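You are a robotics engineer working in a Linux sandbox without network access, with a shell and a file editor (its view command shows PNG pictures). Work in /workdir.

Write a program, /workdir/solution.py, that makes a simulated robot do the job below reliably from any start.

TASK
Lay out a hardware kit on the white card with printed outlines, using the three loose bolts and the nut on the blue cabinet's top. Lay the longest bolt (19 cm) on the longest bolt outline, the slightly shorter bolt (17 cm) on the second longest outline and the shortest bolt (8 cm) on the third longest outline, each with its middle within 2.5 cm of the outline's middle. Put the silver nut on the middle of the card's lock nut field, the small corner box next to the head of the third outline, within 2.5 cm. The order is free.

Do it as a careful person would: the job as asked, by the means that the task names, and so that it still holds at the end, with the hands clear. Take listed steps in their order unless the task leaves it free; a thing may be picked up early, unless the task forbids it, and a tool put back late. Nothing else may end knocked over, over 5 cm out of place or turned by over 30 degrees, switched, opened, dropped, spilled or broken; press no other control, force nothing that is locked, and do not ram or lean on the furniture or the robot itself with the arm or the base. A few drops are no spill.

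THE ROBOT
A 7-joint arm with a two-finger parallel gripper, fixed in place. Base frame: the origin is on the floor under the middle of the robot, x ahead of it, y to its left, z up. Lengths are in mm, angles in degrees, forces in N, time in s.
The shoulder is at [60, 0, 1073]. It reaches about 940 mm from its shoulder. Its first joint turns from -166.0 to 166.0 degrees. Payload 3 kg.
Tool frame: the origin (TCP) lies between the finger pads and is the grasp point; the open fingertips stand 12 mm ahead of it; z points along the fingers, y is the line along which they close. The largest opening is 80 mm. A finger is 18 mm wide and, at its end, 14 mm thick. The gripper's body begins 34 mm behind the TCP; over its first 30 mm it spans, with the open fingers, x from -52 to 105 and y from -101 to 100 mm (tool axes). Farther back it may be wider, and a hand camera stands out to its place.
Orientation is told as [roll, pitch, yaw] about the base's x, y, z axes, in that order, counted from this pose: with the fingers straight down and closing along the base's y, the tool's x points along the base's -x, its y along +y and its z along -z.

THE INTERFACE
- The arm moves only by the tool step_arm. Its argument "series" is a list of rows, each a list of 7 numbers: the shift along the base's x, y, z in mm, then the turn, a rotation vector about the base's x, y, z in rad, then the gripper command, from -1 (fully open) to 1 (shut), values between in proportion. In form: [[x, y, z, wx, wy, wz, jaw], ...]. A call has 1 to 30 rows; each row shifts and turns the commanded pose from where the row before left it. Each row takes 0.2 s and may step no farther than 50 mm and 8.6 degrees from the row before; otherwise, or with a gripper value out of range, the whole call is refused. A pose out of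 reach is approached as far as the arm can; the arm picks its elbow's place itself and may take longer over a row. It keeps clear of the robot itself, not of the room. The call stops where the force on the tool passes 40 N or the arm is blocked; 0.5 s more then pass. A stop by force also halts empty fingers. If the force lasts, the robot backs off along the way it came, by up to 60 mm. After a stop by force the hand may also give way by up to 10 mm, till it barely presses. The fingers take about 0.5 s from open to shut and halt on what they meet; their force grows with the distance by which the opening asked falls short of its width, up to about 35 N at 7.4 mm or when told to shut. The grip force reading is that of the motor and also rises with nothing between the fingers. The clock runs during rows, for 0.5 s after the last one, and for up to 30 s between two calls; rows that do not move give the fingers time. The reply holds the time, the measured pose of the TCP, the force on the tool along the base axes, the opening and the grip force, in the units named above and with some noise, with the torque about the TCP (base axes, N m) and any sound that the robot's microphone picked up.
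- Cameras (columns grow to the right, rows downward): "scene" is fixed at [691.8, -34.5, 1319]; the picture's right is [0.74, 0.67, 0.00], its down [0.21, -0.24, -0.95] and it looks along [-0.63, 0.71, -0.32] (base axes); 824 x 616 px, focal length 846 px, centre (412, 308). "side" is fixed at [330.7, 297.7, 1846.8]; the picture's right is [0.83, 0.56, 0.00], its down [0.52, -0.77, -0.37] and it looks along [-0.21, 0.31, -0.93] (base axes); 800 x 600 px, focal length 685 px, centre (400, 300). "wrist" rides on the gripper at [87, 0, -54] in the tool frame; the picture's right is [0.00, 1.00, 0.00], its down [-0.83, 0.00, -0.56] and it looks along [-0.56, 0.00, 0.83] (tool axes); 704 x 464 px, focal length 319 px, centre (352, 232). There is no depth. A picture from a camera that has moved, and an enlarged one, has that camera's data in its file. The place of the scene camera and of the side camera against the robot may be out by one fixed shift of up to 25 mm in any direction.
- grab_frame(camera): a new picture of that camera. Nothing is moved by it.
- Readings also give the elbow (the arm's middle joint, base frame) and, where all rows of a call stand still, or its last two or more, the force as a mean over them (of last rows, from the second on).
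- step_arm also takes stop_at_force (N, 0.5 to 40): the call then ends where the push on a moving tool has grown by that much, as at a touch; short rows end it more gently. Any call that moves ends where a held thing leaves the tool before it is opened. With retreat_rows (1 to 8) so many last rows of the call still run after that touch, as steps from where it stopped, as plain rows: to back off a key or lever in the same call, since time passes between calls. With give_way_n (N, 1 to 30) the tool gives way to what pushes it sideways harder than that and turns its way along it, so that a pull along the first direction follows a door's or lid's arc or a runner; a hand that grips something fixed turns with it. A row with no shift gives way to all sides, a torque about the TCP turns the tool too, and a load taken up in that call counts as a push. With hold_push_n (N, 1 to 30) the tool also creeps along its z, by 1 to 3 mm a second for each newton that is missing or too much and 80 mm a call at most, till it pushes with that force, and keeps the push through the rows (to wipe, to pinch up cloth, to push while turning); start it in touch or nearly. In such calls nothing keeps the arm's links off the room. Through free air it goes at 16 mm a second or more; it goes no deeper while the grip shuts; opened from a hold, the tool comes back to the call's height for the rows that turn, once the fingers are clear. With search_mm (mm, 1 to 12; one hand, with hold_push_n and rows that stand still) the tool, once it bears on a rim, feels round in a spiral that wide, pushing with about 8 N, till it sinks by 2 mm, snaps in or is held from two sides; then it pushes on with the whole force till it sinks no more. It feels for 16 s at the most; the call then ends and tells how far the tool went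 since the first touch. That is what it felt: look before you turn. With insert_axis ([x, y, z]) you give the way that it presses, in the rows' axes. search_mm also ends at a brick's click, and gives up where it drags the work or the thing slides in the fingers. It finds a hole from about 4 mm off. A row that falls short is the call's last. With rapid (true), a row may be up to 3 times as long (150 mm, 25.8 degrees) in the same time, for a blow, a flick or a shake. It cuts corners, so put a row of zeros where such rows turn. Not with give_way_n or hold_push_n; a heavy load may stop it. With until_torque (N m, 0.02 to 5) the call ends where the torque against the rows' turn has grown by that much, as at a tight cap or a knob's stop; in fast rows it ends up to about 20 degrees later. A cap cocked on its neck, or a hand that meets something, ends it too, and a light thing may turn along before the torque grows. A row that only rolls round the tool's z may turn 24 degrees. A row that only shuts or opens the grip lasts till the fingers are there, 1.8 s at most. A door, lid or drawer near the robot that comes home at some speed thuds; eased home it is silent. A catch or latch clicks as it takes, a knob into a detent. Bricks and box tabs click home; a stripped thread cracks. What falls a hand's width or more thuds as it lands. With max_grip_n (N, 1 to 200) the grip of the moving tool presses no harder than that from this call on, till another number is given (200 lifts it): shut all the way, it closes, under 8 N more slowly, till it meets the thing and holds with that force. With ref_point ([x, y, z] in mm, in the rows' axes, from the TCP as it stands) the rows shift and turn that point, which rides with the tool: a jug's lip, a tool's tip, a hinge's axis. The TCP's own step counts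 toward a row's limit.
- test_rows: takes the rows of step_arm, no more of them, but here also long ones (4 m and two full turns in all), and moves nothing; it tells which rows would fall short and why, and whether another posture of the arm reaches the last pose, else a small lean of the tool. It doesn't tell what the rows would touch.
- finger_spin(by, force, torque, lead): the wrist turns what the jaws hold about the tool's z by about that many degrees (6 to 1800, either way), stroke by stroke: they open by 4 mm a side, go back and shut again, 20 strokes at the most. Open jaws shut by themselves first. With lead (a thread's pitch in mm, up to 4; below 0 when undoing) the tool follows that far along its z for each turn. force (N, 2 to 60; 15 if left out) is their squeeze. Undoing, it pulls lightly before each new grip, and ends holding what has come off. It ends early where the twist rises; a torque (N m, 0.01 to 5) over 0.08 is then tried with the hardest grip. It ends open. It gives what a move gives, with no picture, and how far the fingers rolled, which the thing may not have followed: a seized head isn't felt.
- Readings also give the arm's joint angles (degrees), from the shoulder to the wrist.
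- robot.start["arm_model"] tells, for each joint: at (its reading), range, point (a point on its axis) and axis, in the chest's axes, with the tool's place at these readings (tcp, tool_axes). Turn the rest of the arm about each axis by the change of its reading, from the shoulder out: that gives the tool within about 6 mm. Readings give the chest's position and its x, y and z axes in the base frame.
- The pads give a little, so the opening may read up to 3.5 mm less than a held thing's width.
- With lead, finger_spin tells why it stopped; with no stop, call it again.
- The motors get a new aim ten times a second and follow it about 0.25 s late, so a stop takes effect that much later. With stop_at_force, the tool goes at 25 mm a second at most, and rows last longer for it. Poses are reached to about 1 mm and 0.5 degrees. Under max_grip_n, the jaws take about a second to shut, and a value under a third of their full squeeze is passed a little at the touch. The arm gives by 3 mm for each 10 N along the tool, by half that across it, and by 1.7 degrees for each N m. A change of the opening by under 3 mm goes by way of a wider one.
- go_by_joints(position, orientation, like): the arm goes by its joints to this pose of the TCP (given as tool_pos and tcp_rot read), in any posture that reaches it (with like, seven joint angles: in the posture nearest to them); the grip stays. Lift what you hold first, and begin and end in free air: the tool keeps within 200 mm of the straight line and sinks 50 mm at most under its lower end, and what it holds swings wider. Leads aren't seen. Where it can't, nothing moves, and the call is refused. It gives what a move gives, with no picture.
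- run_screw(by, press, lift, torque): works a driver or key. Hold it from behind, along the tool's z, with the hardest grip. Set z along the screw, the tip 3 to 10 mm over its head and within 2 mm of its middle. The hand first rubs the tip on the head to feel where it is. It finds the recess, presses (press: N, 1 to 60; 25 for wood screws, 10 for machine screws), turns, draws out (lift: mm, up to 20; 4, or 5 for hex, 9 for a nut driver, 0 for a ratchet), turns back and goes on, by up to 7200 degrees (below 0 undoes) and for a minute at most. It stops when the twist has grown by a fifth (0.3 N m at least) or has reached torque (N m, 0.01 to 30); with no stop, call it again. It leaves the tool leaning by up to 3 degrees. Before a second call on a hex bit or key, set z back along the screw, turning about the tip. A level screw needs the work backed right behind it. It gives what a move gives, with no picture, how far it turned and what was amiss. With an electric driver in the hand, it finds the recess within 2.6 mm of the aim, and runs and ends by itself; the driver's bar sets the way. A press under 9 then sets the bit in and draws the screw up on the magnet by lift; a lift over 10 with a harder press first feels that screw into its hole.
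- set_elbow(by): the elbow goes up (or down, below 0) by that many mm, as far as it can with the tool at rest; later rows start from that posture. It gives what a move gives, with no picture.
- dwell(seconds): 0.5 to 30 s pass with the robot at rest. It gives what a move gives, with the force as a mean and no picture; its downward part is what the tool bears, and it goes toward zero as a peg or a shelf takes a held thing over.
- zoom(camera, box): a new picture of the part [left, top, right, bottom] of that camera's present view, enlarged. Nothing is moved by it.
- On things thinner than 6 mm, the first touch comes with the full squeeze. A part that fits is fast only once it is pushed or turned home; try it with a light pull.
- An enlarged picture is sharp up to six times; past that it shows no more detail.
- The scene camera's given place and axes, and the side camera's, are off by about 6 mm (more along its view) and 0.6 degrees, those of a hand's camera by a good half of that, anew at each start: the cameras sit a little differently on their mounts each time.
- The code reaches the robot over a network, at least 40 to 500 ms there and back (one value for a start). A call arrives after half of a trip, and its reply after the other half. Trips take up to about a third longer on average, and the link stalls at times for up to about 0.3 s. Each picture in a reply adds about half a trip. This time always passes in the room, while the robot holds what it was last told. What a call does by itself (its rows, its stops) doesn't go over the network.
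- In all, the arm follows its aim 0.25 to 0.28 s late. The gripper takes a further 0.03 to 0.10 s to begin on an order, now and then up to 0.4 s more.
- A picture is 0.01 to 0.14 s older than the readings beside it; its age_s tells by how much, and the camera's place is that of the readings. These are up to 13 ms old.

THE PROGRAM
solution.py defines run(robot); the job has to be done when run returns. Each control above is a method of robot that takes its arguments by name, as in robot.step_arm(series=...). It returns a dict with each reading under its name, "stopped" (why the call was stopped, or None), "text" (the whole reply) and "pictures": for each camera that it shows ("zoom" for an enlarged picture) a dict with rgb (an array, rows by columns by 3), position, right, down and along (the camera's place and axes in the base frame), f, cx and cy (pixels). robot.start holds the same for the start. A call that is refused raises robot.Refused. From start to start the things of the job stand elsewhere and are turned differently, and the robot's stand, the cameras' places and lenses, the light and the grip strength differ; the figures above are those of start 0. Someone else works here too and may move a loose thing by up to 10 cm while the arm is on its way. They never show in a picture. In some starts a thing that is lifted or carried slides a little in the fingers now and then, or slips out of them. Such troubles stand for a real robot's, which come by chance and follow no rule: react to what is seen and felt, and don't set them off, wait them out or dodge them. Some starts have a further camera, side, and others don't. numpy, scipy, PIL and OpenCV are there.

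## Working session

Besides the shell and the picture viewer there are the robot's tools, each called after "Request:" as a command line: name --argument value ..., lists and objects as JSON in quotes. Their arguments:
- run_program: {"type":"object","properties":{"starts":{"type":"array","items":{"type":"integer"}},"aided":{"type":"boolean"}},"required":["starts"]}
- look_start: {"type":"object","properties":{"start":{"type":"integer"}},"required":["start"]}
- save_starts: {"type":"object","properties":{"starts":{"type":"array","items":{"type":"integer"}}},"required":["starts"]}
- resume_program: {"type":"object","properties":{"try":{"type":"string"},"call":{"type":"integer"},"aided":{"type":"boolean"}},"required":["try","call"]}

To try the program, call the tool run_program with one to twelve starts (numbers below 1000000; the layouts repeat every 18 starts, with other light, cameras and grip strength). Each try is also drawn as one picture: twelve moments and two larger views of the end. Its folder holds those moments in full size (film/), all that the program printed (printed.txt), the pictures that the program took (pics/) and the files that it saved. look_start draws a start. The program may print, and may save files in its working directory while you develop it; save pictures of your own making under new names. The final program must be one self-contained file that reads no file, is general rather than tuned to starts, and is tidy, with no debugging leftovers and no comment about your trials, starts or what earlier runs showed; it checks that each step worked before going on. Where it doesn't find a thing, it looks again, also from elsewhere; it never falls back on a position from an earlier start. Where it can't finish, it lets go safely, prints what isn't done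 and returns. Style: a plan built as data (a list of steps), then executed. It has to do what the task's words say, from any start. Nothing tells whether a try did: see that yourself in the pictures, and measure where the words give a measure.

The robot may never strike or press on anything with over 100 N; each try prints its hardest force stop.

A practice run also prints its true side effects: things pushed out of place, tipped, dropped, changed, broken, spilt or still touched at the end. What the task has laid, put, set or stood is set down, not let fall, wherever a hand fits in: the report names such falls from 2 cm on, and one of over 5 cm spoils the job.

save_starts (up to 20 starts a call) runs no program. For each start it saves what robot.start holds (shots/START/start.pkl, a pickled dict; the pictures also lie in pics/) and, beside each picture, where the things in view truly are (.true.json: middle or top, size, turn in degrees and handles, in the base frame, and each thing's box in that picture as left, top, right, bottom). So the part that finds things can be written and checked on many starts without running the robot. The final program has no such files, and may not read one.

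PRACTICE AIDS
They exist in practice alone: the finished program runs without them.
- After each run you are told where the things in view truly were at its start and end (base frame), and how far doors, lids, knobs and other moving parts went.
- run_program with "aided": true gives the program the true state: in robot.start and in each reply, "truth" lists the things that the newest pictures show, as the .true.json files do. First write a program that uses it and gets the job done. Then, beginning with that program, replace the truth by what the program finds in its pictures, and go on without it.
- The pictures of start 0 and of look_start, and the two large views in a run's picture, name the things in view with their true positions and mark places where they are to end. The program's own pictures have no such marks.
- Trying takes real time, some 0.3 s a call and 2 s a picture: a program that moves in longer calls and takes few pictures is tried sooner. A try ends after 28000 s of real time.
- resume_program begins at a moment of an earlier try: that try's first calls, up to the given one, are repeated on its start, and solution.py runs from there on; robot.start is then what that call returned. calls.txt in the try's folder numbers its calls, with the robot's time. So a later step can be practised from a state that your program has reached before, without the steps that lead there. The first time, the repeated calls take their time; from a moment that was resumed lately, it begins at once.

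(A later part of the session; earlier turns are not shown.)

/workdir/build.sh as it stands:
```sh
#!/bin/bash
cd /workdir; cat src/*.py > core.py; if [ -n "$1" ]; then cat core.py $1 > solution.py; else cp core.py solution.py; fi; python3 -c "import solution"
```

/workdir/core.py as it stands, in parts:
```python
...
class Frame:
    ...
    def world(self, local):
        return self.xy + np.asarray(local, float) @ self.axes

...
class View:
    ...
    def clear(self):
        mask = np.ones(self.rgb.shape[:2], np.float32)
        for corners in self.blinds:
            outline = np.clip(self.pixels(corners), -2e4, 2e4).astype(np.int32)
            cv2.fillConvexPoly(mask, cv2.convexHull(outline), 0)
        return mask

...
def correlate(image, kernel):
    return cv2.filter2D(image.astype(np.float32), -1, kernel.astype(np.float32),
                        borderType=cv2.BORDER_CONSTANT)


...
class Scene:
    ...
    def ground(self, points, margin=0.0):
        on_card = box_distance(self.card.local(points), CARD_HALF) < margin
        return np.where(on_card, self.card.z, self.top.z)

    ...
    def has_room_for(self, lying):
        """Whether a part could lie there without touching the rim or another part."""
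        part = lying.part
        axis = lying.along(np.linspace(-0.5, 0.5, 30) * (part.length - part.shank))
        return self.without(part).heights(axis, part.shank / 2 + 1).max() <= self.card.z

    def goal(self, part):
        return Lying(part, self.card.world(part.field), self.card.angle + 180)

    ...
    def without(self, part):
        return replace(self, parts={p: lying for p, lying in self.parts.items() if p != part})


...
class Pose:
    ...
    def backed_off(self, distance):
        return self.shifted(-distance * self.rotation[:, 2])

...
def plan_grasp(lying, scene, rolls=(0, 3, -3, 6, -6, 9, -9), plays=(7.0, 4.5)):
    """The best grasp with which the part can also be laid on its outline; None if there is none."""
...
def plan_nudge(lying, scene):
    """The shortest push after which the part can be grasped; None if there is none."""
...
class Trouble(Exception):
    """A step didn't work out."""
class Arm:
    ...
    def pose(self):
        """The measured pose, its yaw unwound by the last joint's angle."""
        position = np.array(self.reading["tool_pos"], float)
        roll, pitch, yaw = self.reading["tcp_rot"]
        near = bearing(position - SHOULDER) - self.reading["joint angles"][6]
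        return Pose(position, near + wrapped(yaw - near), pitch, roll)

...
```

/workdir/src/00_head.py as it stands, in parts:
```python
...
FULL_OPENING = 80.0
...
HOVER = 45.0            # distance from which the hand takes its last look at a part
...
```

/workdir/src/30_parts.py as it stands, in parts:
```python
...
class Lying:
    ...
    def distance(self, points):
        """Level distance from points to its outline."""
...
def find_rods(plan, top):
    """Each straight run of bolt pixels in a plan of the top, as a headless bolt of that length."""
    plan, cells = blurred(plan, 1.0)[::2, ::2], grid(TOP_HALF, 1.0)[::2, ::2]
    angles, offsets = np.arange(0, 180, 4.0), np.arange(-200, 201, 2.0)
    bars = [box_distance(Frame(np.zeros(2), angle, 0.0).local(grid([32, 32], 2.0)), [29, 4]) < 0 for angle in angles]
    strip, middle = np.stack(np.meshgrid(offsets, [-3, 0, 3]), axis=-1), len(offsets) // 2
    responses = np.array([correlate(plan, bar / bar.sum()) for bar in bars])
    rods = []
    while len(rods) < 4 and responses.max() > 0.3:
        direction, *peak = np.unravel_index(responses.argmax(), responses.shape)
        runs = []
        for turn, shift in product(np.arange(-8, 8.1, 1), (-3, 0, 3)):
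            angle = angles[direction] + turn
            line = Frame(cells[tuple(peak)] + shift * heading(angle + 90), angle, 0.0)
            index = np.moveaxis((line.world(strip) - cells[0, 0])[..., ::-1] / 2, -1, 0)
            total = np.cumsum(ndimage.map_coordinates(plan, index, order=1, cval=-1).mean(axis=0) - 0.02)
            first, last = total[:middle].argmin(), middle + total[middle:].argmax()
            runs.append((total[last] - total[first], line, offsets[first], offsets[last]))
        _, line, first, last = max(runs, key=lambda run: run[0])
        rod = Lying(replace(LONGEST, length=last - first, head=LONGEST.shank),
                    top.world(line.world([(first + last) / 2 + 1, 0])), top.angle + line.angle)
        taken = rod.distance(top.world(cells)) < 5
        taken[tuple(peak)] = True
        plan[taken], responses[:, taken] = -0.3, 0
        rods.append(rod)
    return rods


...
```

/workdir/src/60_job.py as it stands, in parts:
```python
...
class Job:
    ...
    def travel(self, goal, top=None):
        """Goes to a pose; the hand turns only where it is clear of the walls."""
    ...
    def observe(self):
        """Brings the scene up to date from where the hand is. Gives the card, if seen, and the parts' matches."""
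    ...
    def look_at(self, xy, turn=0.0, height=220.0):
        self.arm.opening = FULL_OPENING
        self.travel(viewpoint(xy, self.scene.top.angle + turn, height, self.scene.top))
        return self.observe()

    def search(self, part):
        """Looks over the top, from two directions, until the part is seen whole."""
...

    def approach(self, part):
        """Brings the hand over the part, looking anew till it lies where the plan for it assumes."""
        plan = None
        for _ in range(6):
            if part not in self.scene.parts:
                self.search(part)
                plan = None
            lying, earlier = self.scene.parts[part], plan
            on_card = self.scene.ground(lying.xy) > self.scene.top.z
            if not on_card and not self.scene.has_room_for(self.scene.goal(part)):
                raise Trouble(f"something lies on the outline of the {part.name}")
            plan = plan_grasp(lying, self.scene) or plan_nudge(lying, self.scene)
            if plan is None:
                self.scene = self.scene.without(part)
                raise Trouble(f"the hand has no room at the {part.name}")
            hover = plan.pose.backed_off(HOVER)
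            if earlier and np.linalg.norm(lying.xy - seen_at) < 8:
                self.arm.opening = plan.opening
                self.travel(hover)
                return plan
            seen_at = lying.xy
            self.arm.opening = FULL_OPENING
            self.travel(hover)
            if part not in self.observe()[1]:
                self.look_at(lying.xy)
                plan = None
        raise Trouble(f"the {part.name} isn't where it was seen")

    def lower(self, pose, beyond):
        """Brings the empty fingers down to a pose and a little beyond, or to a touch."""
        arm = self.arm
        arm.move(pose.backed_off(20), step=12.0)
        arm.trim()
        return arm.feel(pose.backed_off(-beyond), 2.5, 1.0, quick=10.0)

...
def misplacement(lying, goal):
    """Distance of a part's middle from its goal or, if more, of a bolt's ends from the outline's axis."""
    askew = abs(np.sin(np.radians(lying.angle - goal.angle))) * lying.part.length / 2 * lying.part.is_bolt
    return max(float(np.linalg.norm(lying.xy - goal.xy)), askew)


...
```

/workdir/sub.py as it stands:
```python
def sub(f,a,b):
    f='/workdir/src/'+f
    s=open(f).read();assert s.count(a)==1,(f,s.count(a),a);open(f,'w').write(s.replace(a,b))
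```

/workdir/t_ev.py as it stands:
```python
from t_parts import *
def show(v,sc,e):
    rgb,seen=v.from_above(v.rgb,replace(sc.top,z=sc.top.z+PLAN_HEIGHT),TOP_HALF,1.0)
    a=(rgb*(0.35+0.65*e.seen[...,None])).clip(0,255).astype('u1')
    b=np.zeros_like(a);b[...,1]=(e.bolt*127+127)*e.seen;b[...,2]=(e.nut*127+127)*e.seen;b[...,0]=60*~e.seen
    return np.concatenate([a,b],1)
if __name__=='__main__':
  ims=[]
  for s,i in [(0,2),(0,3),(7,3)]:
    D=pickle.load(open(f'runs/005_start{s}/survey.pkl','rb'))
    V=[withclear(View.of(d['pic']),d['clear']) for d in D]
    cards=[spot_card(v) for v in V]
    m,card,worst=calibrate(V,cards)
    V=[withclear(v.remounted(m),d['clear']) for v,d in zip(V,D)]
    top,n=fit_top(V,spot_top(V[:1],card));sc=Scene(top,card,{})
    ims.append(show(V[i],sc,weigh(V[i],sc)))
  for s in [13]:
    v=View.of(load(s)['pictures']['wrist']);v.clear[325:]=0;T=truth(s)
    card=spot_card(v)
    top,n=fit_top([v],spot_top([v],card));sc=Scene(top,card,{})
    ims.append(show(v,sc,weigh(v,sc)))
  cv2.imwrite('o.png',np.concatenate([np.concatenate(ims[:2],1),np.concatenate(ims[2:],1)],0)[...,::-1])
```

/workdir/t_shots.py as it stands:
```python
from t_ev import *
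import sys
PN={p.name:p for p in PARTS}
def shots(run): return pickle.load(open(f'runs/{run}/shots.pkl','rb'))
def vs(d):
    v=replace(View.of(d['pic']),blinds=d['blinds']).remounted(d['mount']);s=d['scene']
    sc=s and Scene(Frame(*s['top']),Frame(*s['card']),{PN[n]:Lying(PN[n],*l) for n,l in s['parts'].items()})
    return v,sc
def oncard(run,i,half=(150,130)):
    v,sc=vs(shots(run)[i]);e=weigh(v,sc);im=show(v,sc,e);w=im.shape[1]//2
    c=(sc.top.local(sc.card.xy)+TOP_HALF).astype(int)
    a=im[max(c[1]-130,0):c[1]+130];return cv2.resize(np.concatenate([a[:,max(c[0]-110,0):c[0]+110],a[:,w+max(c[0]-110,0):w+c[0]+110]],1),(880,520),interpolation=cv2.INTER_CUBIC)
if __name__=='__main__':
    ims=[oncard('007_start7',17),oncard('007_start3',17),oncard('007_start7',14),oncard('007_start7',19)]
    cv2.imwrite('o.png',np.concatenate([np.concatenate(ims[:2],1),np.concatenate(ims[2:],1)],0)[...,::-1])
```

```bash
cd /workdir && python3 - <<'E'
from sub import sub
sub('30_parts.py','''    responses = np.array([correlate(plan, bar / bar.sum()) for bar in bars])
    rods = []
    while len(rods) < 4 and responses.max() > 0.3:
        direction, *peak = np.unravel_index(responses.argmax(), responses.shape)
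''','''    rods = []
    while len(rods) < 4:
        responses = np.array([correlate(plan, bar / bar.sum()) for bar in bars])
        if responses.max() < 0.3:
            break
        direction, *peak = np.unravel_index(responses.argmax(), responses.shape)
''')
sub('30_parts.py','''        taken = rod.distance(top.world(cells)) < 5
        taken[tuple(peak)] = True
        plan[taken], responses[:, taken] = -0.3, 0
''','''        plan[rod.distance(top.world(cells)) < 5] = -0.3
''')
sub('30_parts.py','np.arange(0, 180, 4.0), np.arange(-200','np.arange(0, 180, 6.0), np.arange(-200')
E
./build.sh dev_tail.py; python3 t_parts.py | cut -c1-200 | grep -v Frame
```

```text
0 all 375  | 2.6,-0.2 -0.2 f0.96 s0.74 241 | 0.7,0.3 -0.0 f0.97 s1.00 SURE241 | 0.5,-0.0 1.2 f0.92 s1.00 SURE999 | -0.5,-2.0 0.0 f0.91 s1.00 SURE999 0.9 3.7
       | 2.3,1.2 1.0 f0.90 s0.34 63 | 1.1,0.1 -0.4 f0.97 s1.00 SURE244 | 0.3,-1.0 0.4 f0.97 s0.50 63 | -1.5,-2.1 0.0 f0.91 s1.00 SURE999
       | 2.5,0.8 0.1 f0.97 s0.73 2 | 1.6,0.1 0.6 f0.99 s0.94 2 | -0.8,-0.5 2.0 f0.99 s1.00 SURE999 |   --  
       | 13.6,-1.8 -5.4 f0.84 s0.08 242 | 1.4,0.9 -0.3 f0.97 s1.00 SURE242 | 1.8,0.1 1.4 f0.89 s1.00 SURE999 | -0.5,-3.0 0.0 f0.97 s1.00 SURE999
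       | 4.0,-451.2 -0.0 f0.99 s0.79 0 | 25.6,401.7 91.1 f0.88 s0.55 0 |   --   |   --  
       |   --   | -0.3,0.5 -0.1 f0.98 s0.76 0 |   --   | -0.1,-1.6 0.0 f0.90 s1.00 SURE999
12 all 336  | 0.9,-0.5 -0.3 f0.96 s1.00 SURE525 | 0.2,-0.5 0.2 f0.98 s1.00 SURE525 | -0.2,0.5 1.7 f0.98 s1.00 SURE999 | -1.0,1.4 -0.0 f0.95 s1.00 SURE999 1.2 5.1
       | 1.7,-0.4 -0.5 f0.99 s0.91 237 | -0.3,-0.6 0.2 f0.99 s0.99 SURE237 | -0.7,0.1 3.0 f1.00 s1.00 SURE999 | -2.6,2.7 -0.0 f0.99 s1.00 SURE999
       | 1.4,-0.5 -0.2 f0.97 s1.00 SURE198 |   --   |   --   | 0.3,4.0 -0.0 f0.90 s0.61 999
       | 0.9,0.0 -0.7 f0.96 s1.00 SURE525 | 0.3,-0.3 0.2 f0.98 s1.00 SURE525 | -0.2,-0.1 3.8 f0.98 s0.93 999 | -1.8,-0.1 -0.0 f0.96 s1.00 SURE999
       | -1.1,-0.6 0.0 f0.98 s0.81 44 | 1.2,-0.4 0.2 f0.99 s0.63 44 | -1.4,1.4 0.0 f0.97 s0.78 910 | 0.9,2.6 -0.0 f0.85 s0.71 999
       |   --   |   --   | 0.4,0.4 0.6 f0.96 s1.00 SURE999 |   --  
7 all 400  | 1.0,-0.2 -0.4 f0.91 s1.00 SURE250 | 2.5,-0.1 0.6 f0.91 s1.00 SURE250 | 0.6,-0.2 0.4 f0.91 s1.00 SURE914 | -0.6,-0.5 -0.0 f0.94 s1.00 SURE999 1.0 4.6
       | 0.9,-0.2 -0.8 f0.90 s1.00 SURE228 | 3.9,-0.2 -0.0 f0.99 s0.76 228 | 1.0,-0.4 0.5 f0.91 s1.00 SURE914 | -1.3,-2.0 -0.0 f0.91 s1.00 SURE999
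       | 0.8,-0.2 -0.3 f0.92 s1.00 SURE176 | 0.1,1.9 -179.0 f0.90 s0.37 176 | -0.4,-0.4 0.7 f0.97 s1.00 SURE399 | -0.5,1.6 -0.0 f0.75 s0.37 999
       |   --   | 3.2,-0.0 0.4 f0.91 s1.00 38 | 0.9,-0.2 0.5 f0.89 s1.00 SURE915 | -1.4,-1.2 -0.0 f0.99 s1.00 SURE999
       | -17.9,-153.9 90.2 f0.87 s0.37 0 | 2.5,-1.2 0.1 f0.99 s0.64 0 |   --   | 0.0,-0.5 -0.0 f0.92 s0.55 999
       |   --   |   --   | 3.0,0.0 -0.3 f0.93 s0.52 18 | 0.2,-1.4 -0.0 f0.95 s1.00 SURE999
0  | 6.3,0.1 -0.1 f0.98 s0.78 0 |   --   | -1.8,-3.3 4.5 f0.99 s1.00 SURE999 |   --  
3  | 37.5,16.5 -0.1 f0.92 s0.40 100 | -8.9,-9.6 1.4 f0.99 s1.00 SURE100 | 6.4,4.4 2.0 f0.99 s1.00 SURE999 | 7.3,0.3 -0.0 f0.92 s1.00 SURE999
4  |   --   | 242.3,459.3 -0.5 f0.96 s0.82 1 |   --   |   --  
5  | 2.6,0.0 -0.6 f0.93 s0.90 27 |   --   |   --   |   --  
6  | 4.4,2.2 -0.5 f0.96 s0.95 SURE210 | 2.6,-2.3 0.1 f0.79 s0.85 210 | -1.8,-1.1 2.2 f0.99 s1.00 SURE999 | 1.4,3.3 -0.0 f0.94 s1.00 SURE999
9  | 4.2,0.7 -1.7 f0.97 s0.89 26 |   --   |   --   |   --  
10  |   --   |   --   |   --   |   --  
11  | -6.0,0.1 -0.5 f0.90 s0.42 0 | 2.3,1.7 3.5 f0.95 s0.27 0 |   --   | 1.3,0.4 -0.0 f0.86 s0.74 999
12  |   --   | 92.5,499.1 -1.3 f0.97 s0.41 0 | -248.8,232.6 84.7 f0.88 s0.24 7 |   --  
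13  | 3.5,0.9 0.1 f0.92 s0.84 1 | 65.6,504.5 93.0 f0.71 s1.00 1 |   --   |   --  
17  | 146.4,-376.4 2.0 f0.94 s0.65 1 | 1.5,-2.9 0.1 f0.91 s0.67 1 | -1.4,-1.0 3.0 f0.98 s1.00 SURE591 | 1.8,-3.3 0.0 f0.95 s1.00 SURE999
```

Request:
run_program --starts '[0,4,12,11]' --aided true

```text
start 0: the program ran to its end; ended at 228 s after 106 calls; force stops 0; side effects: none; picture: runs/008_start0/film.png
truly, at the start (base frame, mm): counted extra long bolt middle [113.0, 775.0, 968.0], turned 45.0 degrees; next card extra long bolt field top [327.0, 545.0, 963.0], turned -45.0 degrees; counted long bolt middle [427.0, 452.0, 968.0], turned 45.0 degrees; next card long bolt field top [289.0, 523.0, 963.0], turned -45.0 degrees; spare medium bolt middle [193.0, 724.0, 967.0], turned 135.0 degrees; next card medium bolt field top [233.0, 523.0, 963.0], turned -45.0 degrees; counted lock nut middle [482.0, 568.0, 966.0], turned 168.0 degrees; next card lock nut field top [187.0, 507.0, 963.0], turned -45.0 degrees; next kit card middle [284.0, 496.0, 961.0], turned -45.0 degrees; top parts cabinet drawer middle [223.0, 435.0, 863.0], slid to 0.0 (shut 0.0, open 375.0)
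truly, at the end (base frame, mm): counted extra long bolt middle [328.0, 545.0, 970.0], turned -44.0 degrees; next card extra long bolt field top [327.0, 544.0, 963.0], turned -45.0 degrees; counted long bolt middle [291.0, 521.0, 970.0], turned -45.0 degrees; next card long bolt field top [290.0, 523.0, 963.0], turned -45.0 degrees; spare medium bolt middle [233.0, 525.0, 969.0], turned -45.0 degrees; next card medium bolt field top [233.0, 523.0, 963.0], turned -45.0 degrees; counted lock nut middle [185.0, 504.0, 969.0], turned 165.0 degrees; next card lock nut field top [187.0, 507.0, 963.0], turned -45.0 degrees; next kit card middle [284.0, 495.0, 961.0], turned -45.0 degrees; top parts cabinet drawer middle [223.0, 435.0, 863.0], slid to 0.0 (shut 0.0, open 375.0)
truly, parts that move: top parts cabinet drawer slides from 0 (shut) to 375 (open) mm: 0 at the start, 0 to 0 on the way, 0 at the end
done: the longest bolt lies on its outline, 1 mm off
done: the second longest bolt lies on its outline, 3 mm off
done: the shortest bolt lies on its outline, 2 mm off
done: the lock nut lies on its outline, 3 mm off

start 4: the program ran to its end; ended at 1061 s after 416 calls; force stops 0; side effects: none; picture: runs/008_start4/film.png
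truly, at the start (base frame, mm): counted extra long bolt middle [262.0, 793.0, 968.0], turned 45.0 degrees; next card extra long bolt field top [405.0, 494.0, 963.0], turned -45.0 degrees; counted long bolt middle [411.0, 292.0, 968.0], turned 45.0 degrees; next card long bolt field top [367.0, 472.0, 963.0], turned -45.0 degrees; spare medium bolt middle [567.0, 488.0, 967.0], turned 135.0 degrees; next card medium bolt field top [311.0, 472.0, 963.0], turned -45.0 degrees; counted lock nut middle [547.0, 590.0, 966.0], turned 62.0 degrees; next card lock nut field top [264.0, 456.0, 963.0], turned -45.0 degrees; next kit card middle [361.0, 445.0, 961.0], turned -45.0 degrees; top parts cabinet drawer middle [258.0, 471.0, 863.0], slid to 0.0 (shut 0.0, open 375.0)
truly, at the end (base frame, mm): counted extra long bolt middle [403.0, 495.0, 970.0], turned -45.0 degrees; next card extra long bolt field top [405.0, 494.0, 963.0], turned -45.0 degrees; counted long bolt middle [368.0, 471.0, 970.0], turned -45.0 degrees; next card long bolt field top [367.0, 472.0, 963.0], turned -45.0 degrees; spare medium bolt middle [310.0, 473.0, 969.0], turned -45.0 degrees; next card medium bolt field top [311.0, 472.0, 963.0], turned -45.0 degrees; counted lock nut middle [547.0, 590.0, 966.0], turned 62.0 degrees; next card lock nut field top [264.0, 456.0, 963.0], turned -45.0 degrees; next kit card middle [361.0, 445.0, 961.0], turned -45.0 degrees; top parts cabinet drawer middle [258.0, 471.0, 863.0], slid to 0.0 (shut 0.0, open 375.0); second parts cabinet drawer middle [258.0, 471.0, 755.0], slid to 0.0 (shut 0.0, open 375.0)
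truly, parts that move: top parts cabinet drawer slides from 0 (shut) to 375 (open) mm: 0 at the start, 0 to 0 on the way, 0 at the end; second parts cabinet drawer slides from 0 (shut) to 375 (open) mm: 0 at the start, 0 to 0 on the way, 0 at the end
lay lock nut: the lock nut isn't where it was seen
lay lock nut: the lock nut isn't where it was seen
lay lock nut: the lock nut isn't where it was seen
lay lock nut: the lock nut isn't where it was seen
lay lock nut: the lock nut isn't where it was seen
lay lock nut: the lock nut isn't where it was seen
lay lock nut: the lock nut isn't where it was seen
lay lock nut: the lock nut isn't where it was seen
lay lock nut: the lock nut isn't where it was seen
lay lock nut: the lock nut isn't where it was seen
lay lock nut: the lock nut isn't where it was seen
lay lock nut: the lock nut isn't where it was seen
lay lock nut: the lock nut isn't where it was seen
done: the longest bolt lies on its outline, 2 mm off
done: the second longest bolt lies on its outline, 2 mm off
done: the shortest bolt lies on its outline, 1 mm off
NOT DONE: the lock nut doesn't lie on its outline

start 12: the program ran to its end; ended at 1086 s after 428 calls; force stops 0; side effects: none; picture: runs/008_start12/film.png
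truly, at the start (base frame, mm): counted extra long bolt middle [722.0, 367.0, 968.0], turned 0.0 degrees; next card extra long bolt field top [748.0, 154.0, 963.0], turned -90.0 degrees; counted long bolt middle [624.0, -133.0, 968.0], turned 0.0 degrees; next card long bolt field top [707.0, 165.0, 963.0], turned -90.0 degrees; spare medium bolt middle [807.0, 115.0, 967.0], turned 90.0 degrees; next card medium bolt field top [667.0, 205.0, 963.0], turned -90.0 degrees; counted lock nut middle [855.0, -9.0, 966.0], turned -163.0 degrees; next card lock nut field top [622.0, 226.0, 963.0], turned -90.0 degrees; next kit card middle [683.0, 150.0, 961.0], turned -90.0 degrees; top parts cabinet drawer middle [566.0, 150.0, 863.0], slid to 0.0 (shut 0.0, open 375.0)
truly, at the end (base frame, mm): counted extra long bolt middle [747.0, 155.0, 970.0], turned -90.0 degrees; next card extra long bolt field top [748.0, 154.0, 963.0], turned -90.0 degrees; counted long bolt middle [706.0, 168.0, 970.0], turned -90.0 degrees; next card long bolt field top [707.0, 165.0, 963.0], turned -90.0 degrees; spare medium bolt middle [667.0, 205.0, 969.0], turned -90.0 degrees; next card medium bolt field top [667.0, 205.0, 963.0], turned -90.0 degrees; counted lock nut middle [855.0, -9.0, 966.0], turned -163.0 degrees; next card lock nut field top [622.0, 226.0, 963.0], turned -90.0 degrees; next kit card middle [683.0, 150.0, 961.0], turned -90.0 degrees; top parts cabinet drawer middle [566.0, 150.0, 863.0], slid to 0.0 (shut 0.0, open 375.0)
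truly, parts that move: top parts cabinet drawer slides from 0 (shut) to 375 (open) mm: 0 at the start, 0 to 0 on the way, 0 at the end
lay lock nut: the lock nut isn't where it was seen
lay lock nut: the lock nut isn't where it was seen
lay lock nut: the lock nut isn't where it was seen
lay lock nut: the lock nut isn't where it was seen
lay lock nut: the lock nut isn't where it was seen
lay lock nut: the lock nut isn't where it was seen
lay lock nut: the lock nut isn't where it was seen
lay lock nut: the lock nut isn't where it was seen
lay lock nut: the lock nut isn't where it was seen
lay lock nut: the lock nut isn't where it was seen
lay lock nut: the lock nut isn't where it was seen
lay lock nut: the lock nut isn't where it was seen
lay lock nut: the lock nut isn't where it was seen
done: the longest bolt lies on its outline, 2 mm off
done: the second longest bolt lies on its outline, 2 mm off
done: the shortest bolt lies on its outline, 1 mm off
NOT DONE: the lock nut doesn't lie on its outline

start 11: the program ran to its end; ended at 242 s after 105 calls; force stops 0; side effects: none; picture: runs/008_start11/film.png
truly, at the start (base frame, mm): counted extra long bolt middle [282.0, 634.0, 968.0], turned 45.0 degrees; next card extra long bolt field top [411.0, 558.0, 963.0], turned -45.0 degrees; counted long bolt middle [634.0, 388.0, 968.0], turned 45.0 degrees; next card long bolt field top [374.0, 537.0, 963.0], turned -45.0 degrees; spare medium bolt middle [286.0, 784.0, 967.0], turned 135.0 degrees; next card medium bolt field top [317.0, 537.0, 963.0], turned -45.0 degrees; counted lock nut middle [594.0, 495.0, 966.0], turned -34.0 degrees; next card lock nut field top [271.0, 520.0, 963.0], turned -45.0 degrees; next kit card middle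 [368.0, 509.0, 961.0], turned -45.0 degrees; top parts cabinet drawer middle [294.0, 435.0, 863.0], slid to 0.0 (shut 0.0, open 375.0)
truly, at the end (base frame, mm): counted extra long bolt middle [411.0, 558.0, 970.0], turned -45.0 degrees; next card extra long bolt field top [411.0, 558.0, 963.0], turned -45.0 degrees; counted long bolt middle [373.0, 538.0, 970.0], turned -45.0 degrees; next card long bolt field top [374.0, 537.0, 963.0], turned -45.0 degrees; spare medium bolt middle [316.0, 538.0, 969.0], turned -45.0 degrees; next card medium bolt field top [317.0, 537.0, 963.0], turned -45.0 degrees; counted lock nut middle [269.0, 518.0, 969.0], turned -34.0 degrees; next card lock nut field top [271.0, 520.0, 963.0], turned -45.0 degrees; next kit card middle [368.0, 509.0, 961.0], turned -45.0 degrees; top parts cabinet drawer middle [294.0, 435.0, 863.0], slid to 0.0 (shut 0.0, open 375.0); second parts cabinet drawer middle [294.0, 435.0, 755.0], slid to 0.0 (shut 0.0, open 375.0)
truly, parts that move: top parts cabinet drawer slides from 0 (shut) to 375 (open) mm: 0 at the start, 0 to 0 on the way, 0 at the end; second parts cabinet drawer slides from 0 (shut) to 375 (open) mm: 0 at the start, 0 to 0 on the way, 0 at the end
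done: the longest bolt lies on its outline, 2 mm off
done: the second longest bolt lies on its outline, 1 mm off
done: the shortest bolt lies on its outline, 1 mm off
done: the lock nut lies on its outline, 3 mm off
```

```bash
cd /workdir && for s in 4 12; do grep -v step runs/008_start$s/dev.txt | cut -c1-220 | awk '/lay lock/{n++} n<2' | tail -32; done; python3 - <<'E'
from t_shots import *
ims=[]
for run in ('008_start4','008_start12'):
    D=shots(run)
    L=[l for l in open(f'runs/{run}/dev.txt')];k=[i for i,l in enumerate(L) if l.startswith('lay lock')][0]
    i=int([l for l in L[k:] if 'obs#' in l][0].split('#')[1].split()[0])
    row=[]
    for j in (i,i+1):
        v,sc=vs(D[j]);row.append((v.rgb*(0.5+0.5*v.clear[...,None])).astype('u1'))
    ims.append(np.concatenate(row,1))
cv2.imwrite('o.png',np.concatenate(ims,0)[...,::-1])
E
```

```text
carry_to_outline
  obs#9 1.5s card [ 0. -0.] | long e0.7,0.1,-0 f0.92 s0.40
set_down [362.6 476.5 977.9 -45.2   0.    3. ] room 155
let_go
check
  obs#10 3.2s card [-0.1  0.1] | seco e-0.5,-0.6,-1 f0.92 s1.00 SURE | long e-0.2,-0.7,-1 f0.86 s1.00 SURE | shor e0.9,0.9,2 f0.98 s0.67 | lock e3.5,-0.6,0 f0.88 s1.00 SURE
lay shortest bolt
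  obs#11 1.9s card  | shor e0.6,0.4,0 f0.88 s1.00 SURE
pick [568.  485.8 972.3 135.2   0.   -3. ] open 24.0 bite 4.8 room 6 stretch 613
carry_to_outline
  obs#12 2.4s card [ 0.3 -0.2] | long e1.2,-0.4,-1 f0.90 s0.44 | seco e0.9,0.5,-0 f0.94 s0.41
set_down [308.9 474.6 977.5 -44.9   0.   -3. ] room 185
let_go
check
  obs#13 3.7s card [-0.6  0.2] | seco e-0.6,-0.7,-1 f0.91 s1.00 SURE | long e-0.5,-0.8,-1 f0.85 s1.00 SURE | shor e0.3,-0.7,-1 f0.88 s1.00 SURE | lock e3.7,-0.4,0 f0.94 s1.00 SURE
lay lock nut
  obs#14 0.9s card 
  obs#15 2.6s card [-1.3  0.4] | long e0.5,-0.6,-0 f0.84 s1.00 SURE | seco e0.9,0.4,-0 f0.88 s0.82 | lock e1.4,0.6,0 f0.85 s1.00 SURE
  obs#16 0.8s card 
  obs#17 2.5s card [-1.1  0.3] | seco e0.6,0.4,-0 f0.88 s0.86 | long e0.6,-0.6,-0 f0.85 s1.00 SURE | lock e1.5,0.6,0 f0.84 s1.00 SURE
  obs#18 0.8s card 
  obs#19 2.6s card [-0.5 -0.1] | long e0.6,-0.6,-0 f0.84 s1.00 SURE | seco e1.3,0.4,-0 f0.89 s0.79 | lock e1.3,0.4,0 f0.88 s1.00 SURE
  obs#20 0.9s card 
  obs#21 2.9s card [-0.9  0. ] | long e0.6,-0.6,-0 f0.84 s1.00 SURE | seco e0.7,0.0,-0 f0.87 s0.88 | lock e1.0,0.6,0 f0.90 s1.00 SURE
  obs#22 1.0s card 
  obs#23 2.6s card [-0.8 -0.2] | long e0.7,-0.6,-0 f0.84 s1.00 SURE | seco e0.7,0.4,-0 f0.87 s0.85 | lock e1.3,0.4,0 f0.86 s1.00 SURE
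  obs#24 0.7s card 
  obs#25 2.7s card [-1.1  0.3] | long e0.8,-0.6,-0 f0.85 s1.00 SURE | seco e0.9,0.4,-0 f0.88 s0.82 | lock e2.0,0.1,0 f0.81 s1.00 SURE
  TROUBLE in lay the lock nut isn't where it was seen
recover
check
  obs#26 3.2s card [-0.2  0.2] | seco e-0.8,-0.4,-1 f0.91 s1.00 SURE | long e-0.4,-0.4,-1 f0.85 s1.00 SURE | shor e0.2,-0.5,-1 f0.89 s1.00 SURE | lock e3.3,-0.4,0 f0.95 s1.00 SURE
let_go
check
  obs#10 3.3s card [-0.2 -0.1] | seco e0.6,-0.3,-0 f0.90 s1.00 SURE | shor e-1.0,-0.1,3 f0.99 s1.00 SURE | long e-0.2,-1.0,-1 f0.84 s1.00 SURE
lay shortest bolt
  obs#11 2.6s card  | shor e-1.1,0.2,3 f0.95 s1.00 SURE | long e-2.6,-1.1,-0 f0.90 s0.74
nudge shortest bolt [823.6 114.7 977.5   2.6  -8.    0. ] shift [-23.  -1.   0.] room 31
  obs#12 3.4s card [-0.1  0. ] | shor e-1.3,-0.5,1 f0.97 s1.00 SURE | seco e1.4,-0.1,-0 f0.92 s1.00 SURE | long e-0.2,-1.1,-1 f0.83 s1.00 SURE | lock e-1.2,1.4,-0 f0.97 s1.00 SURE
  obs#13 3.3s card [-0.5  0. ] | seco e0.9,1.0,1 f0.94 s0.33 | long e-0.6,-0.2,0 f0.90 s0.62 | shor e-0.3,-0.1,0 f0.89 s1.00 SURE
pick [788.2 111.9 975.3  92.2   0.    0. ] open 24.0 bite 3.1 room 10 stretch 658
carry_to_outline
  obs#14 2.1s card [0.4 0.4] | long e0.7,-0.2,-1 f0.90 s0.51 | seco e1.0,0.5,0 f0.94 s0.54
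set_down [666.8 208.5 978.9 -89.8   0.    0. ] room 129
let_go
check
  obs#15 3.1s card [-0.3  0.3] | shor e0.3,-0.7,-1 f0.88 s1.00 SURE | long e0.1,-0.3,-1 f0.84 s1.00 SURE | seco e0.7,-0.5,-0 f0.90 s1.00 SURE
lay lock nut
  obs#16 0.7s card 
  obs#17 3.3s card [-0.2  0.3] | shor e0.9,-0.1,0 f0.92 s1.00 SURE | long e-1.9,-0.3,-1 f0.86 s1.00 SURE | seco e1.2,-0.4,-0 f0.92 s1.00 SURE | lock e-0.3,0.4,-0 f0.94 s1.00 SURE
  obs#18 0.9s card 
  obs#19 3.4s card [-0.3  0.5] | shor e0.6,-0.1,0 f0.89 s1.00 SURE | seco e0.9,-0.4,-0 f0.93 s1.00 SURE | long e-2.3,-0.3,-1 f0.87 s1.00 SURE | lock e-1.1,0.5,-0 f0.94 s1.00 SURE
  obs#20 0.8s card 
  obs#21 3.1s card [-0.3  0.1] | shor e1.1,-0.2,0 f0.91 s1.00 SURE | long e-1.8,-0.4,-1 f0.87 s1.00 SURE | seco e1.2,-0.4,-0 f0.93 s1.00 SURE | lock e-0.8,0.6,-0 f0.90 s1.00 SURE
  obs#22 0.9s card 
  obs#23 3.5s card [-0.3  0.6] | shor e0.8,-0.7,-0 f0.92 s1.00 SURE | seco e1.1,-0.4,-0 f0.93 s1.00 SURE | long e-2.1,-0.4,-1 f0.86 s1.00 SURE | lock e-0.8,0.1,-0 f0.88 s1.00 SURE
  obs#24 0.7s card 
  obs#25 3.5s card [-0.2  0.7] | shor e0.9,0.0,0 f0.90 s1.00 SURE | long e-1.7,-0.2,-1 f0.86 s1.00 SURE | seco e1.0,-0.2,0 f0.92 s1.00 SURE | lock e-1.0,0.3,-0 f0.89 s1.00 SURE
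  obs#26 0.8s card 
  obs#27 3.2s card [-0.2  0.4] | shor e0.7,-0.1,0 f0.91 s1.00 SURE | seco e1.1,-0.4,-0 f0.92 s1.00 SURE | long e-2.3,-0.3,-1 f0.86 s1.00 SURE | lock e-0.9,0.4,-0 f0.93 s1.00 SURE
  TROUBLE in lay the lock nut isn't where it was seen
recover
check
  obs#28 2.7s card [-0.2  0.4] | shor e-0.1,-0.5,-1 f0.86 s1.00 SURE | long e-0.3,-0.4,-1 f0.83 s1.00 SURE | seco e0.5,-0.5,-1 f0.90 s1.00 SURE
```

View /workdir/o.png

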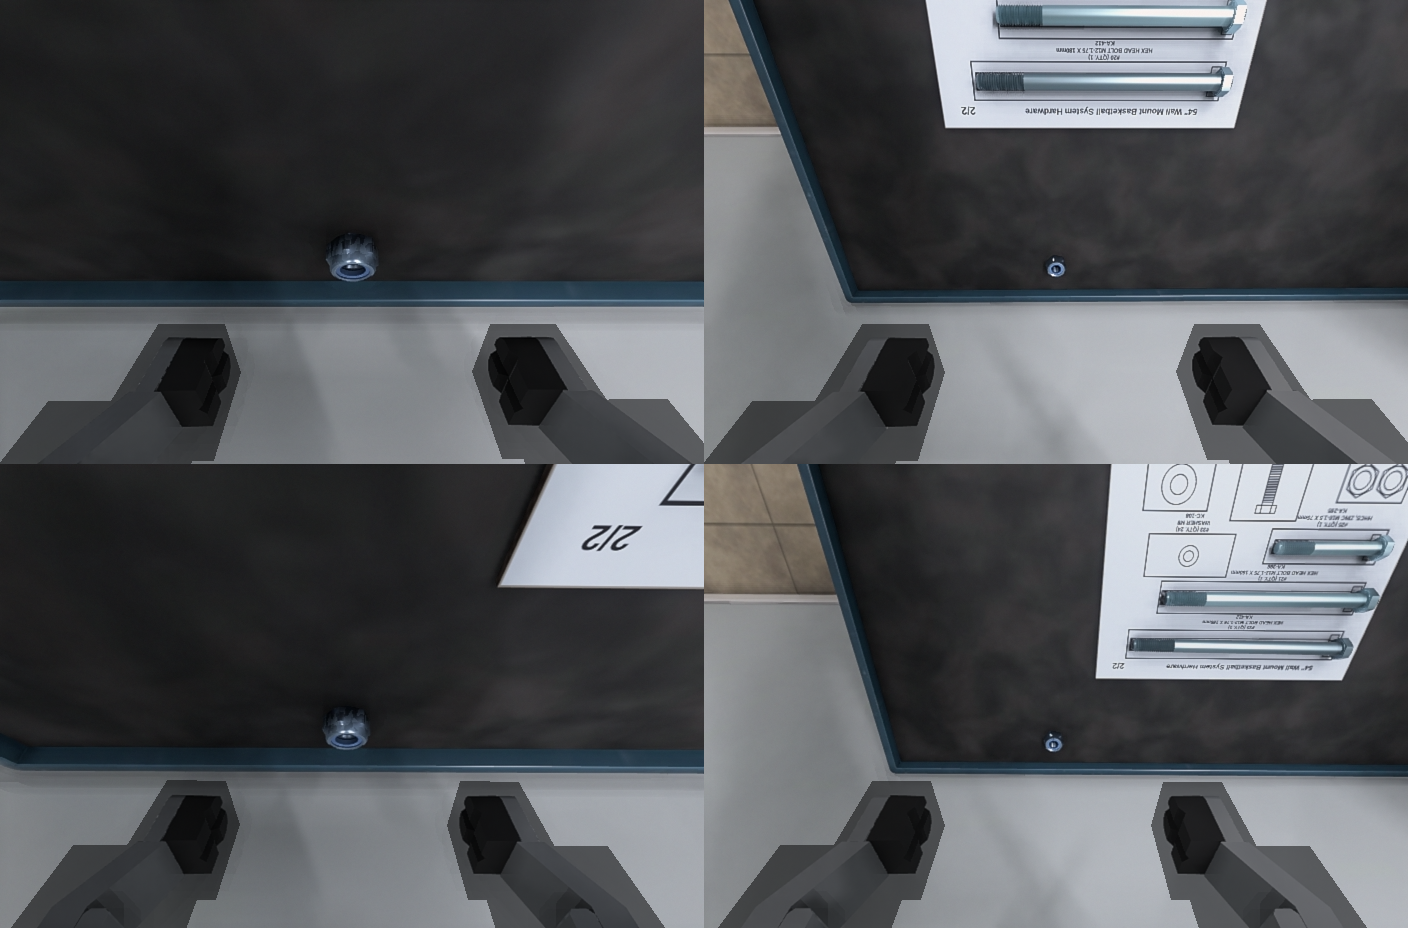

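```bash
cd /workdir && python3 - <<'E'
from sub import sub
s=open('src/60_job.py').read()
a=s.index('    def approach');b=s.index('    def lower')
s=s[:a]+'''    def approach(self, part):
        """Brings the hand over the part, looking anew till it lies where it was last seen. Gives the plan for it."""
        expected = None
        for _ in range(6):
            if part not in self.scene.parts:
                self.search(part)
                expected = None
            scene, lying = self.scene, self.scene.parts[part]
            if scene.ground(lying.xy) == scene.top.z and not scene.has_room_for(scene.goal(part)):
                raise Trouble(f"something lies on the outline of the {part.name}")
            plan = plan_grasp(lying, scene) or plan_nudge(lying, scene)
            if plan is None:
                self.scene = scene.without(part)
                raise Trouble(f"the hand has no room at the {part.name}")
            if expected and misplacement(lying, expected) < 8:
                self.arm.opening = plan.opening
                self.travel(plan.pose.backed_off(HOVER))
                return plan
            expected = lying
            self.arm.opening = FULL_OPENING
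            self.travel(plan.pose.backed_off(HOVER + 3.5 * max(0, -plan.pose.pitch)))
            if part not in self.observe()[1] and part not in self.look_at(lying.xy)[1]:
                self.scene = self.scene.without(part)
        raise Trouble(f"the {part.name} isn't where it was seen")

'''+s[b:]
open('src/60_job.py','w').write(s)
E
./build.sh dev_tail.py
```

```text
(no output)
```

Request:
run_program --starts '[4,12,9,5,6,1]' --aided true

```text
start 4: the program ran to its end; ended at 287 s after 126 calls; force stops 0; side effects: none; picture: runs/009_start4/film.png
truly, at the start (base frame, mm): counted extra long bolt middle [262.0, 793.0, 968.0], turned 45.0 degrees; next card extra long bolt field top [405.0, 494.0, 963.0], turned -45.0 degrees; counted long bolt middle [411.0, 292.0, 968.0], turned 45.0 degrees; next card long bolt field top [367.0, 472.0, 963.0], turned -45.0 degrees; spare medium bolt middle [567.0, 488.0, 967.0], turned 135.0 degrees; next card medium bolt field top [311.0, 472.0, 963.0], turned -45.0 degrees; counted lock nut middle [547.0, 590.0, 966.0], turned 62.0 degrees; next card lock nut field top [264.0, 456.0, 963.0], turned -45.0 degrees; next kit card middle [361.0, 445.0, 961.0], turned -45.0 degrees; top parts cabinet drawer middle [258.0, 471.0, 863.0], slid to 0.0 (shut 0.0, open 375.0)
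truly, at the end (base frame, mm): counted extra long bolt middle [404.0, 495.0, 970.0], turned -45.0 degrees; next card extra long bolt field top [405.0, 494.0, 963.0], turned -45.0 degrees; counted long bolt middle [366.0, 473.0, 970.0], turned -45.0 degrees; next card long bolt field top [367.0, 472.0, 963.0], turned -45.0 degrees; spare medium bolt middle [310.0, 473.0, 969.0], turned -45.0 degrees; next card medium bolt field top [311.0, 472.0, 963.0], turned -45.0 degrees; counted lock nut middle [263.0, 454.0, 969.0], turned 61.0 degrees; next card lock nut field top [264.0, 456.0, 963.0], turned -45.0 degrees; next kit card middle [361.0, 445.0, 961.0], turned -45.0 degrees; top parts cabinet drawer middle [258.0, 471.0, 863.0], slid to 0.0 (shut 0.0, open 375.0); second parts cabinet drawer middle [258.0, 471.0, 755.0], slid to 0.0 (shut 0.0, open 375.0)
truly, parts that move: top parts cabinet drawer slides from 0 (shut) to 375 (open) mm: 0 at the start, 0 to 0 on the way, 0 at the end; second parts cabinet drawer slides from 0 (shut) to 375 (open) mm: 0 at the start, 0 to 0 on the way, 0 at the end
lay lock nut: the fingers met something above the lock nut
lay lock nut: the fingers met something above the lock nut
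lay lock nut: the fingers met something above the lock nut
done: the longest bolt lies on its outline, 1 mm off
done: the second longest bolt lies on its outline, 1 mm off
done: the shortest bolt lies on its outline, 1 mm off
done: the lock nut lies on its outline, 3 mm off

start 12: the program ran to its end; ended at 232 s after 105 calls; force stops 0; side effects: none; picture: runs/009_start12/film.png
truly, at the start (base frame, mm): counted extra long bolt middle [722.0, 367.0, 968.0], turned 0.0 degrees; next card extra long bolt field top [748.0, 154.0, 963.0], turned -90.0 degrees; counted long bolt middle [624.0, -133.0, 968.0], turned 0.0 degrees; next card long bolt field top [707.0, 165.0, 963.0], turned -90.0 degrees; spare medium bolt middle [807.0, 115.0, 967.0], turned 90.0 degrees; next card medium bolt field top [667.0, 205.0, 963.0], turned -90.0 degrees; counted lock nut middle [855.0, -9.0, 966.0], turned -163.0 degrees; next card lock nut field top [622.0, 226.0, 963.0], turned -90.0 degrees; next kit card middle [683.0, 150.0, 961.0], turned -90.0 degrees; top parts cabinet drawer middle [566.0, 150.0, 863.0], slid to 0.0 (shut 0.0, open 375.0)
truly, at the end (base frame, mm): counted extra long bolt middle [747.0, 154.0, 970.0], turned -90.0 degrees; next card extra long bolt field top [748.0, 154.0, 963.0], turned -90.0 degrees; counted long bolt middle [705.0, 167.0, 970.0], turned -89.0 degrees; next card long bolt field top [706.0, 166.0, 963.0], turned -90.0 degrees; spare medium bolt middle [666.0, 206.0, 969.0], turned -90.0 degrees; next card medium bolt field top [666.0, 205.0, 963.0], turned -90.0 degrees; counted lock nut middle [619.0, 226.0, 969.0], turned -163.0 degrees; next card lock nut field top [622.0, 227.0, 963.0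], turned -90.0 degrees; next kit card middle [682.0, 150.0, 961.0], turned -90.0 degrees; top parts cabinet drawer middle [566.0, 150.0, 863.0], slid to 0.0 (shut 0.0, open 375.0)
truly, parts that move: top parts cabinet drawer slides from 0 (shut) to 375 (open) mm: 0 at the start, 0 to 0 on the way, 0 at the end
done: the longest bolt lies on its outline, 2 mm off
done: the second longest bolt lies on its outline, 2 mm off
done: the shortest bolt lies on its outline, 1 mm off
done: the lock nut lies on its outline, 4 mm off

start 9: the program ran to its end; ended at 216 s after 94 calls; force stops 0; side effects: none; picture: runs/009_start9/film.png
truly, at the start (base frame, mm): counted extra long bolt middle [590.0, 269.0, 968.0], turned 0.0 degrees; next card extra long bolt field top [685.0, 84.0, 963.0], turned -90.0 degrees; counted long bolt middle [766.0, -75.0, 968.0], turned 0.0 degrees; next card long bolt field top [644.0, 95.0, 963.0], turned -90.0 degrees; spare medium bolt middle [733.0, 80.0, 967.0], turned 90.0 degrees; next card medium bolt field top [604.0, 135.0, 963.0], turned -90.0 degrees; counted lock nut middle [846.0, 65.0, 966.0], turned 124.0 degrees; next card lock nut field top [559.0, 156.0, 963.0], turned -90.0 degrees; next kit card middle [620.0, 80.0, 961.0], turned -90.0 degrees; top parts cabinet drawer middle [566.0, 150.0, 863.0], slid to 0.0 (shut 0.0, open 375.0)
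truly, at the end (base frame, mm): counted extra long bolt middle [686.0, 83.0, 970.0], turned -90.0 degrees; next card extra long bolt field top [685.0, 84.0, 963.0], turned -90.0 degrees; counted long bolt middle [643.0, 97.0, 970.0], turned -90.0 degrees; next card long bolt field top [643.0, 95.0, 963.0], turned -90.0 degrees; spare medium bolt middle [604.0, 133.0, 969.0], turned -90.0 degrees; next card medium bolt field top [603.0, 135.0, 963.0], turned -90.0 degrees; counted lock nut middle [555.0, 155.0, 969.0], turned 121.0 degrees; next card lock nut field top [559.0, 156.0, 963.0], turned -90.0 degrees; next kit card middle [620.0, 80.0, 961.0], turned -90.0 degrees; top parts cabinet drawer middle [566.0, 150.0, 863.0], slid to 0.0 (shut 0.0, open 375.0); second parts cabinet drawer middle [566.0, 150.0, 755.0], slid to 0.0 (shut 0.0, open 375.0)
truly, parts that move: top parts cabinet drawer slides from 0 (shut) to 375 (open) mm: 0 at the start, 0 to 0 on the way, 0 at the end; second parts cabinet drawer slides from 0 (shut) to 375 (open) mm: 0 at the start, 0 to 0 on the way, 0 at the end; third parts cabinet drawer slides from 0 (shut) to 375 (open) mm: 0 at the start, 0 to 0 on the way, 0 at the end; fourth parts cabinet drawer slides from 0 (shut) to 375 (open) mm: 0 at the start, 0 to 0 on the way, 0 at the end
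done: the longest bolt lies on its outline, 1 mm off
done: the second longest bolt lies on its outline, 1 mm off
done: the shortest bolt lies on its outline, 2 mm off
done: the lock nut lies on its outline, 4 mm off

start 5: the program ran to its end; ended at 226 s after 94 calls; force stops 0; side effects: none; picture: runs/009_start5/film.png
truly, at the start (base frame, mm): counted extra long bolt middle [461.0, 312.0, 968.0], turned 0.0 degrees; next card extra long bolt field top [549.0, 154.0, 963.0], turned -90.0 degrees; counted long bolt middle [651.0, -47.0, 968.0], turned 0.0 degrees; next card long bolt field top [508.0, 165.0, 963.0], turned -90.0 degrees; spare medium bolt middle [597.0, 145.0, 967.0], turned 90.0 degrees; next card medium bolt field top [468.0, 205.0, 963.0], turned -90.0 degrees; counted lock nut middle [702.0, 8.0, 966.0], turned -178.0 degrees; next card lock nut field top [423.0, 226.0, 963.0], turned -90.0 degrees; next kit card middle [484.0, 150.0, 961.0], turned -90.0 degrees; top parts cabinet drawer middle [466.0, 150.0, 863.0], slid to 0.0 (shut 0.0, open 375.0); second parts cabinet drawer middle [466.0, 150.0, 755.0], slid to 0.0 (shut 0.0, open 375.0)
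truly, at the end (base frame, mm): counted extra long bolt middle [550.0, 152.0, 970.0], turned -90.0 degrees; next card extra long bolt field top [550.0, 155.0, 963.0], turned -90.0 degrees; counted long bolt middle [508.0, 166.0, 970.0], turned -90.0 degrees; next card long bolt field top [508.0, 166.0, 963.0], turned -90.0 degrees; spare medium bolt middle [470.0, 202.0, 969.0], turned -90.0 degrees; next card medium bolt field top [468.0, 206.0, 963.0], turned -90.0 degrees; counted lock nut middle [421.0, 226.0, 969.0], turned -179.0 degrees; next card lock nut field top [424.0, 227.0, 963.0], turned -90.0 degrees; next kit card middle [484.0, 151.0, 961.0], turned -90.0 degrees; top parts cabinet drawer middle [466.0, 150.0, 863.0], slid to 0.0 (shut 0.0, open 375.0); second parts cabinet drawer middle [466.0, 150.0, 755.0], slid to 0.0 (shut 0.0, open 375.0)
truly, parts that move: top parts cabinet drawer slides from 0 (shut) to 375 (open) mm: 0 at the start, 0 to 0 on the way, 0 at the end; second parts cabinet drawer slides from 0 (shut) to 375 (open) mm: 0 at the start, 0 to 0 on the way, 0 at the end; third parts cabinet drawer slides from 0 (shut) to 375 (open) mm: 0 at the start, 0 to 0 on the way, 0 at the end; fourth parts cabinet drawer slides from 0 (shut) to 375 (open) mm: 0 at the start, 0 to 0 on the way, 0 at the end
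done: the longest bolt lies on its outline, 3 mm off
done: the second longest bolt lies on its outline, 1 mm off
done: the shortest bolt lies on its outline, 5 mm off
done: the lock nut lies on its outline, 3 mm off

start 6: the program ran to its end; ended at 204 s after 94 calls; force stops 0; side effects: none; picture: runs/009_start6/film.png
truly, at the start (base frame, mm): counted extra long bolt middle [658.0, 369.0, 968.0], turned 0.0 degrees; next card extra long bolt field top [635.0, 19.0, 963.0], turned -90.0 degrees; counted long bolt middle [689.0, -168.0, 968.0], turned 0.0 degrees; next card long bolt field top [594.0, 30.0, 963.0], turned -90.0 degrees; spare medium bolt middle [681.0, -55.0, 967.0], turned 90.0 degrees; next card medium bolt field top [554.0, 70.0, 963.0], turned -90.0 degrees; counted lock nut middle [716.0, -39.0, 966.0], turned -99.0 degrees; next card lock nut field top [509.0, 91.0, 963.0], turned -90.0 degrees; next kit card middle [570.0, 15.0, 961.0], turned -90.0 degrees; top parts cabinet drawer middle [516.0, 100.0, 863.0], slid to 0.0 (shut 0.0, open 375.0)
truly, at the end (base frame, mm): counted extra long bolt middle [635.0, 21.0, 970.0], turned -90.0 degrees; next card extra long bolt field top [635.0, 19.0, 963.0], turned -90.0 degrees; counted long bolt middle [594.0, 31.0, 970.0], turned -90.0 degrees; next card long bolt field top [594.0, 30.0, 963.0], turned -90.0 degrees; spare medium bolt middle [554.0, 70.0, 969.0], turned -89.0 degrees; next card medium bolt field top [554.0, 70.0, 963.0], turned -90.0 degrees; counted lock nut middle [507.0, 92.0, 969.0], turned -101.0 degrees; next card lock nut field top [509.0, 91.0, 963.0], turned -90.0 degrees; next kit card middle [570.0, 15.0, 961.0], turned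 -90.0 degrees; top parts cabinet drawer middle [516.0, 100.0, 863.0], slid to 0.0 (shut 0.0, open 375.0)
truly, parts that move: top parts cabinet drawer slides from 0 (shut) to 375 (open) mm: 0 at the start, 0 to 0 on the way, 0 at the end
done: the longest bolt lies on its outline, 2 mm off
done: the second longest bolt lies on its outline, 2 mm off
done: the shortest bolt lies on its outline, 1 mm off
done: the lock nut lies on its outline, 2 mm off

start 1: the program ran to its end; ended at 231 s after 105 calls; force stops 0; side effects: none; picture: runs/009_start1/film.png
truly, at the start (base frame, mm): counted extra long bolt middle [333.0, 633.0, 968.0], turned 45.0 degrees; next card extra long bolt field top [398.0, 500.0, 963.0], turned -45.0 degrees; counted long bolt middle [533.0, 395.0, 968.0], turned 45.0 degrees; next card long bolt field top [361.0, 479.0, 963.0], turned -45.0 degrees; spare medium bolt middle [333.0, 739.0, 967.0], turned 135.0 degrees; next card medium bolt field top [304.0, 479.0, 963.0], turned -45.0 degrees; counted lock nut middle [501.0, 495.0, 966.0], turned 85.0 degrees; next card lock nut field top [258.0, 462.0, 963.0], turned -45.0 degrees; next kit card middle [355.0, 451.0, 961.0], turned -45.0 degrees
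truly, at the end (base frame, mm): counted extra long bolt middle [397.0, 502.0, 970.0], turned -45.0 degrees; next card extra long bolt field top [398.0, 500.0, 963.0], turned -45.0 degrees; counted long bolt middle [361.0, 481.0, 970.0], turned -45.0 degrees; next card long bolt field top [361.0, 479.0, 963.0], turned -45.0 degrees; spare medium bolt middle [304.0, 480.0, 969.0], turned -45.0 degrees; next card medium bolt field top [304.0, 479.0, 963.0], turned -45.0 degrees; counted lock nut middle [255.0, 460.0, 969.0], turned 86.0 degrees; next card lock nut field top [258.0, 462.0, 963.0], turned -45.0 degrees; next kit card middle [355.0, 451.0, 961.0], turned -45.0 degrees; top parts cabinet drawer middle [258.0, 471.0, 863.0], slid to 0.0 (shut 0.0, open 375.0); second parts cabinet drawer middle [258.0, 471.0, 755.0], slid to 0.0 (shut 0.0, open 375.0)
truly, parts that move: top parts cabinet drawer slides from 0 (shut) to 375 (open) mm: 0 at the start, 0 to 0 on the way, 0 at the end; second parts cabinet drawer slides from 0 (shut) to 375 (open) mm: 0 at the start, 0 to 0 on the way, 0 at the end
done: the longest bolt lies on its outline, 2 mm off
done: the second longest bolt lies on its outline, 1 mm off
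done: the shortest bolt lies on its outline, 1 mm off
done: the lock nut lies on its outline, 3 mm off
```

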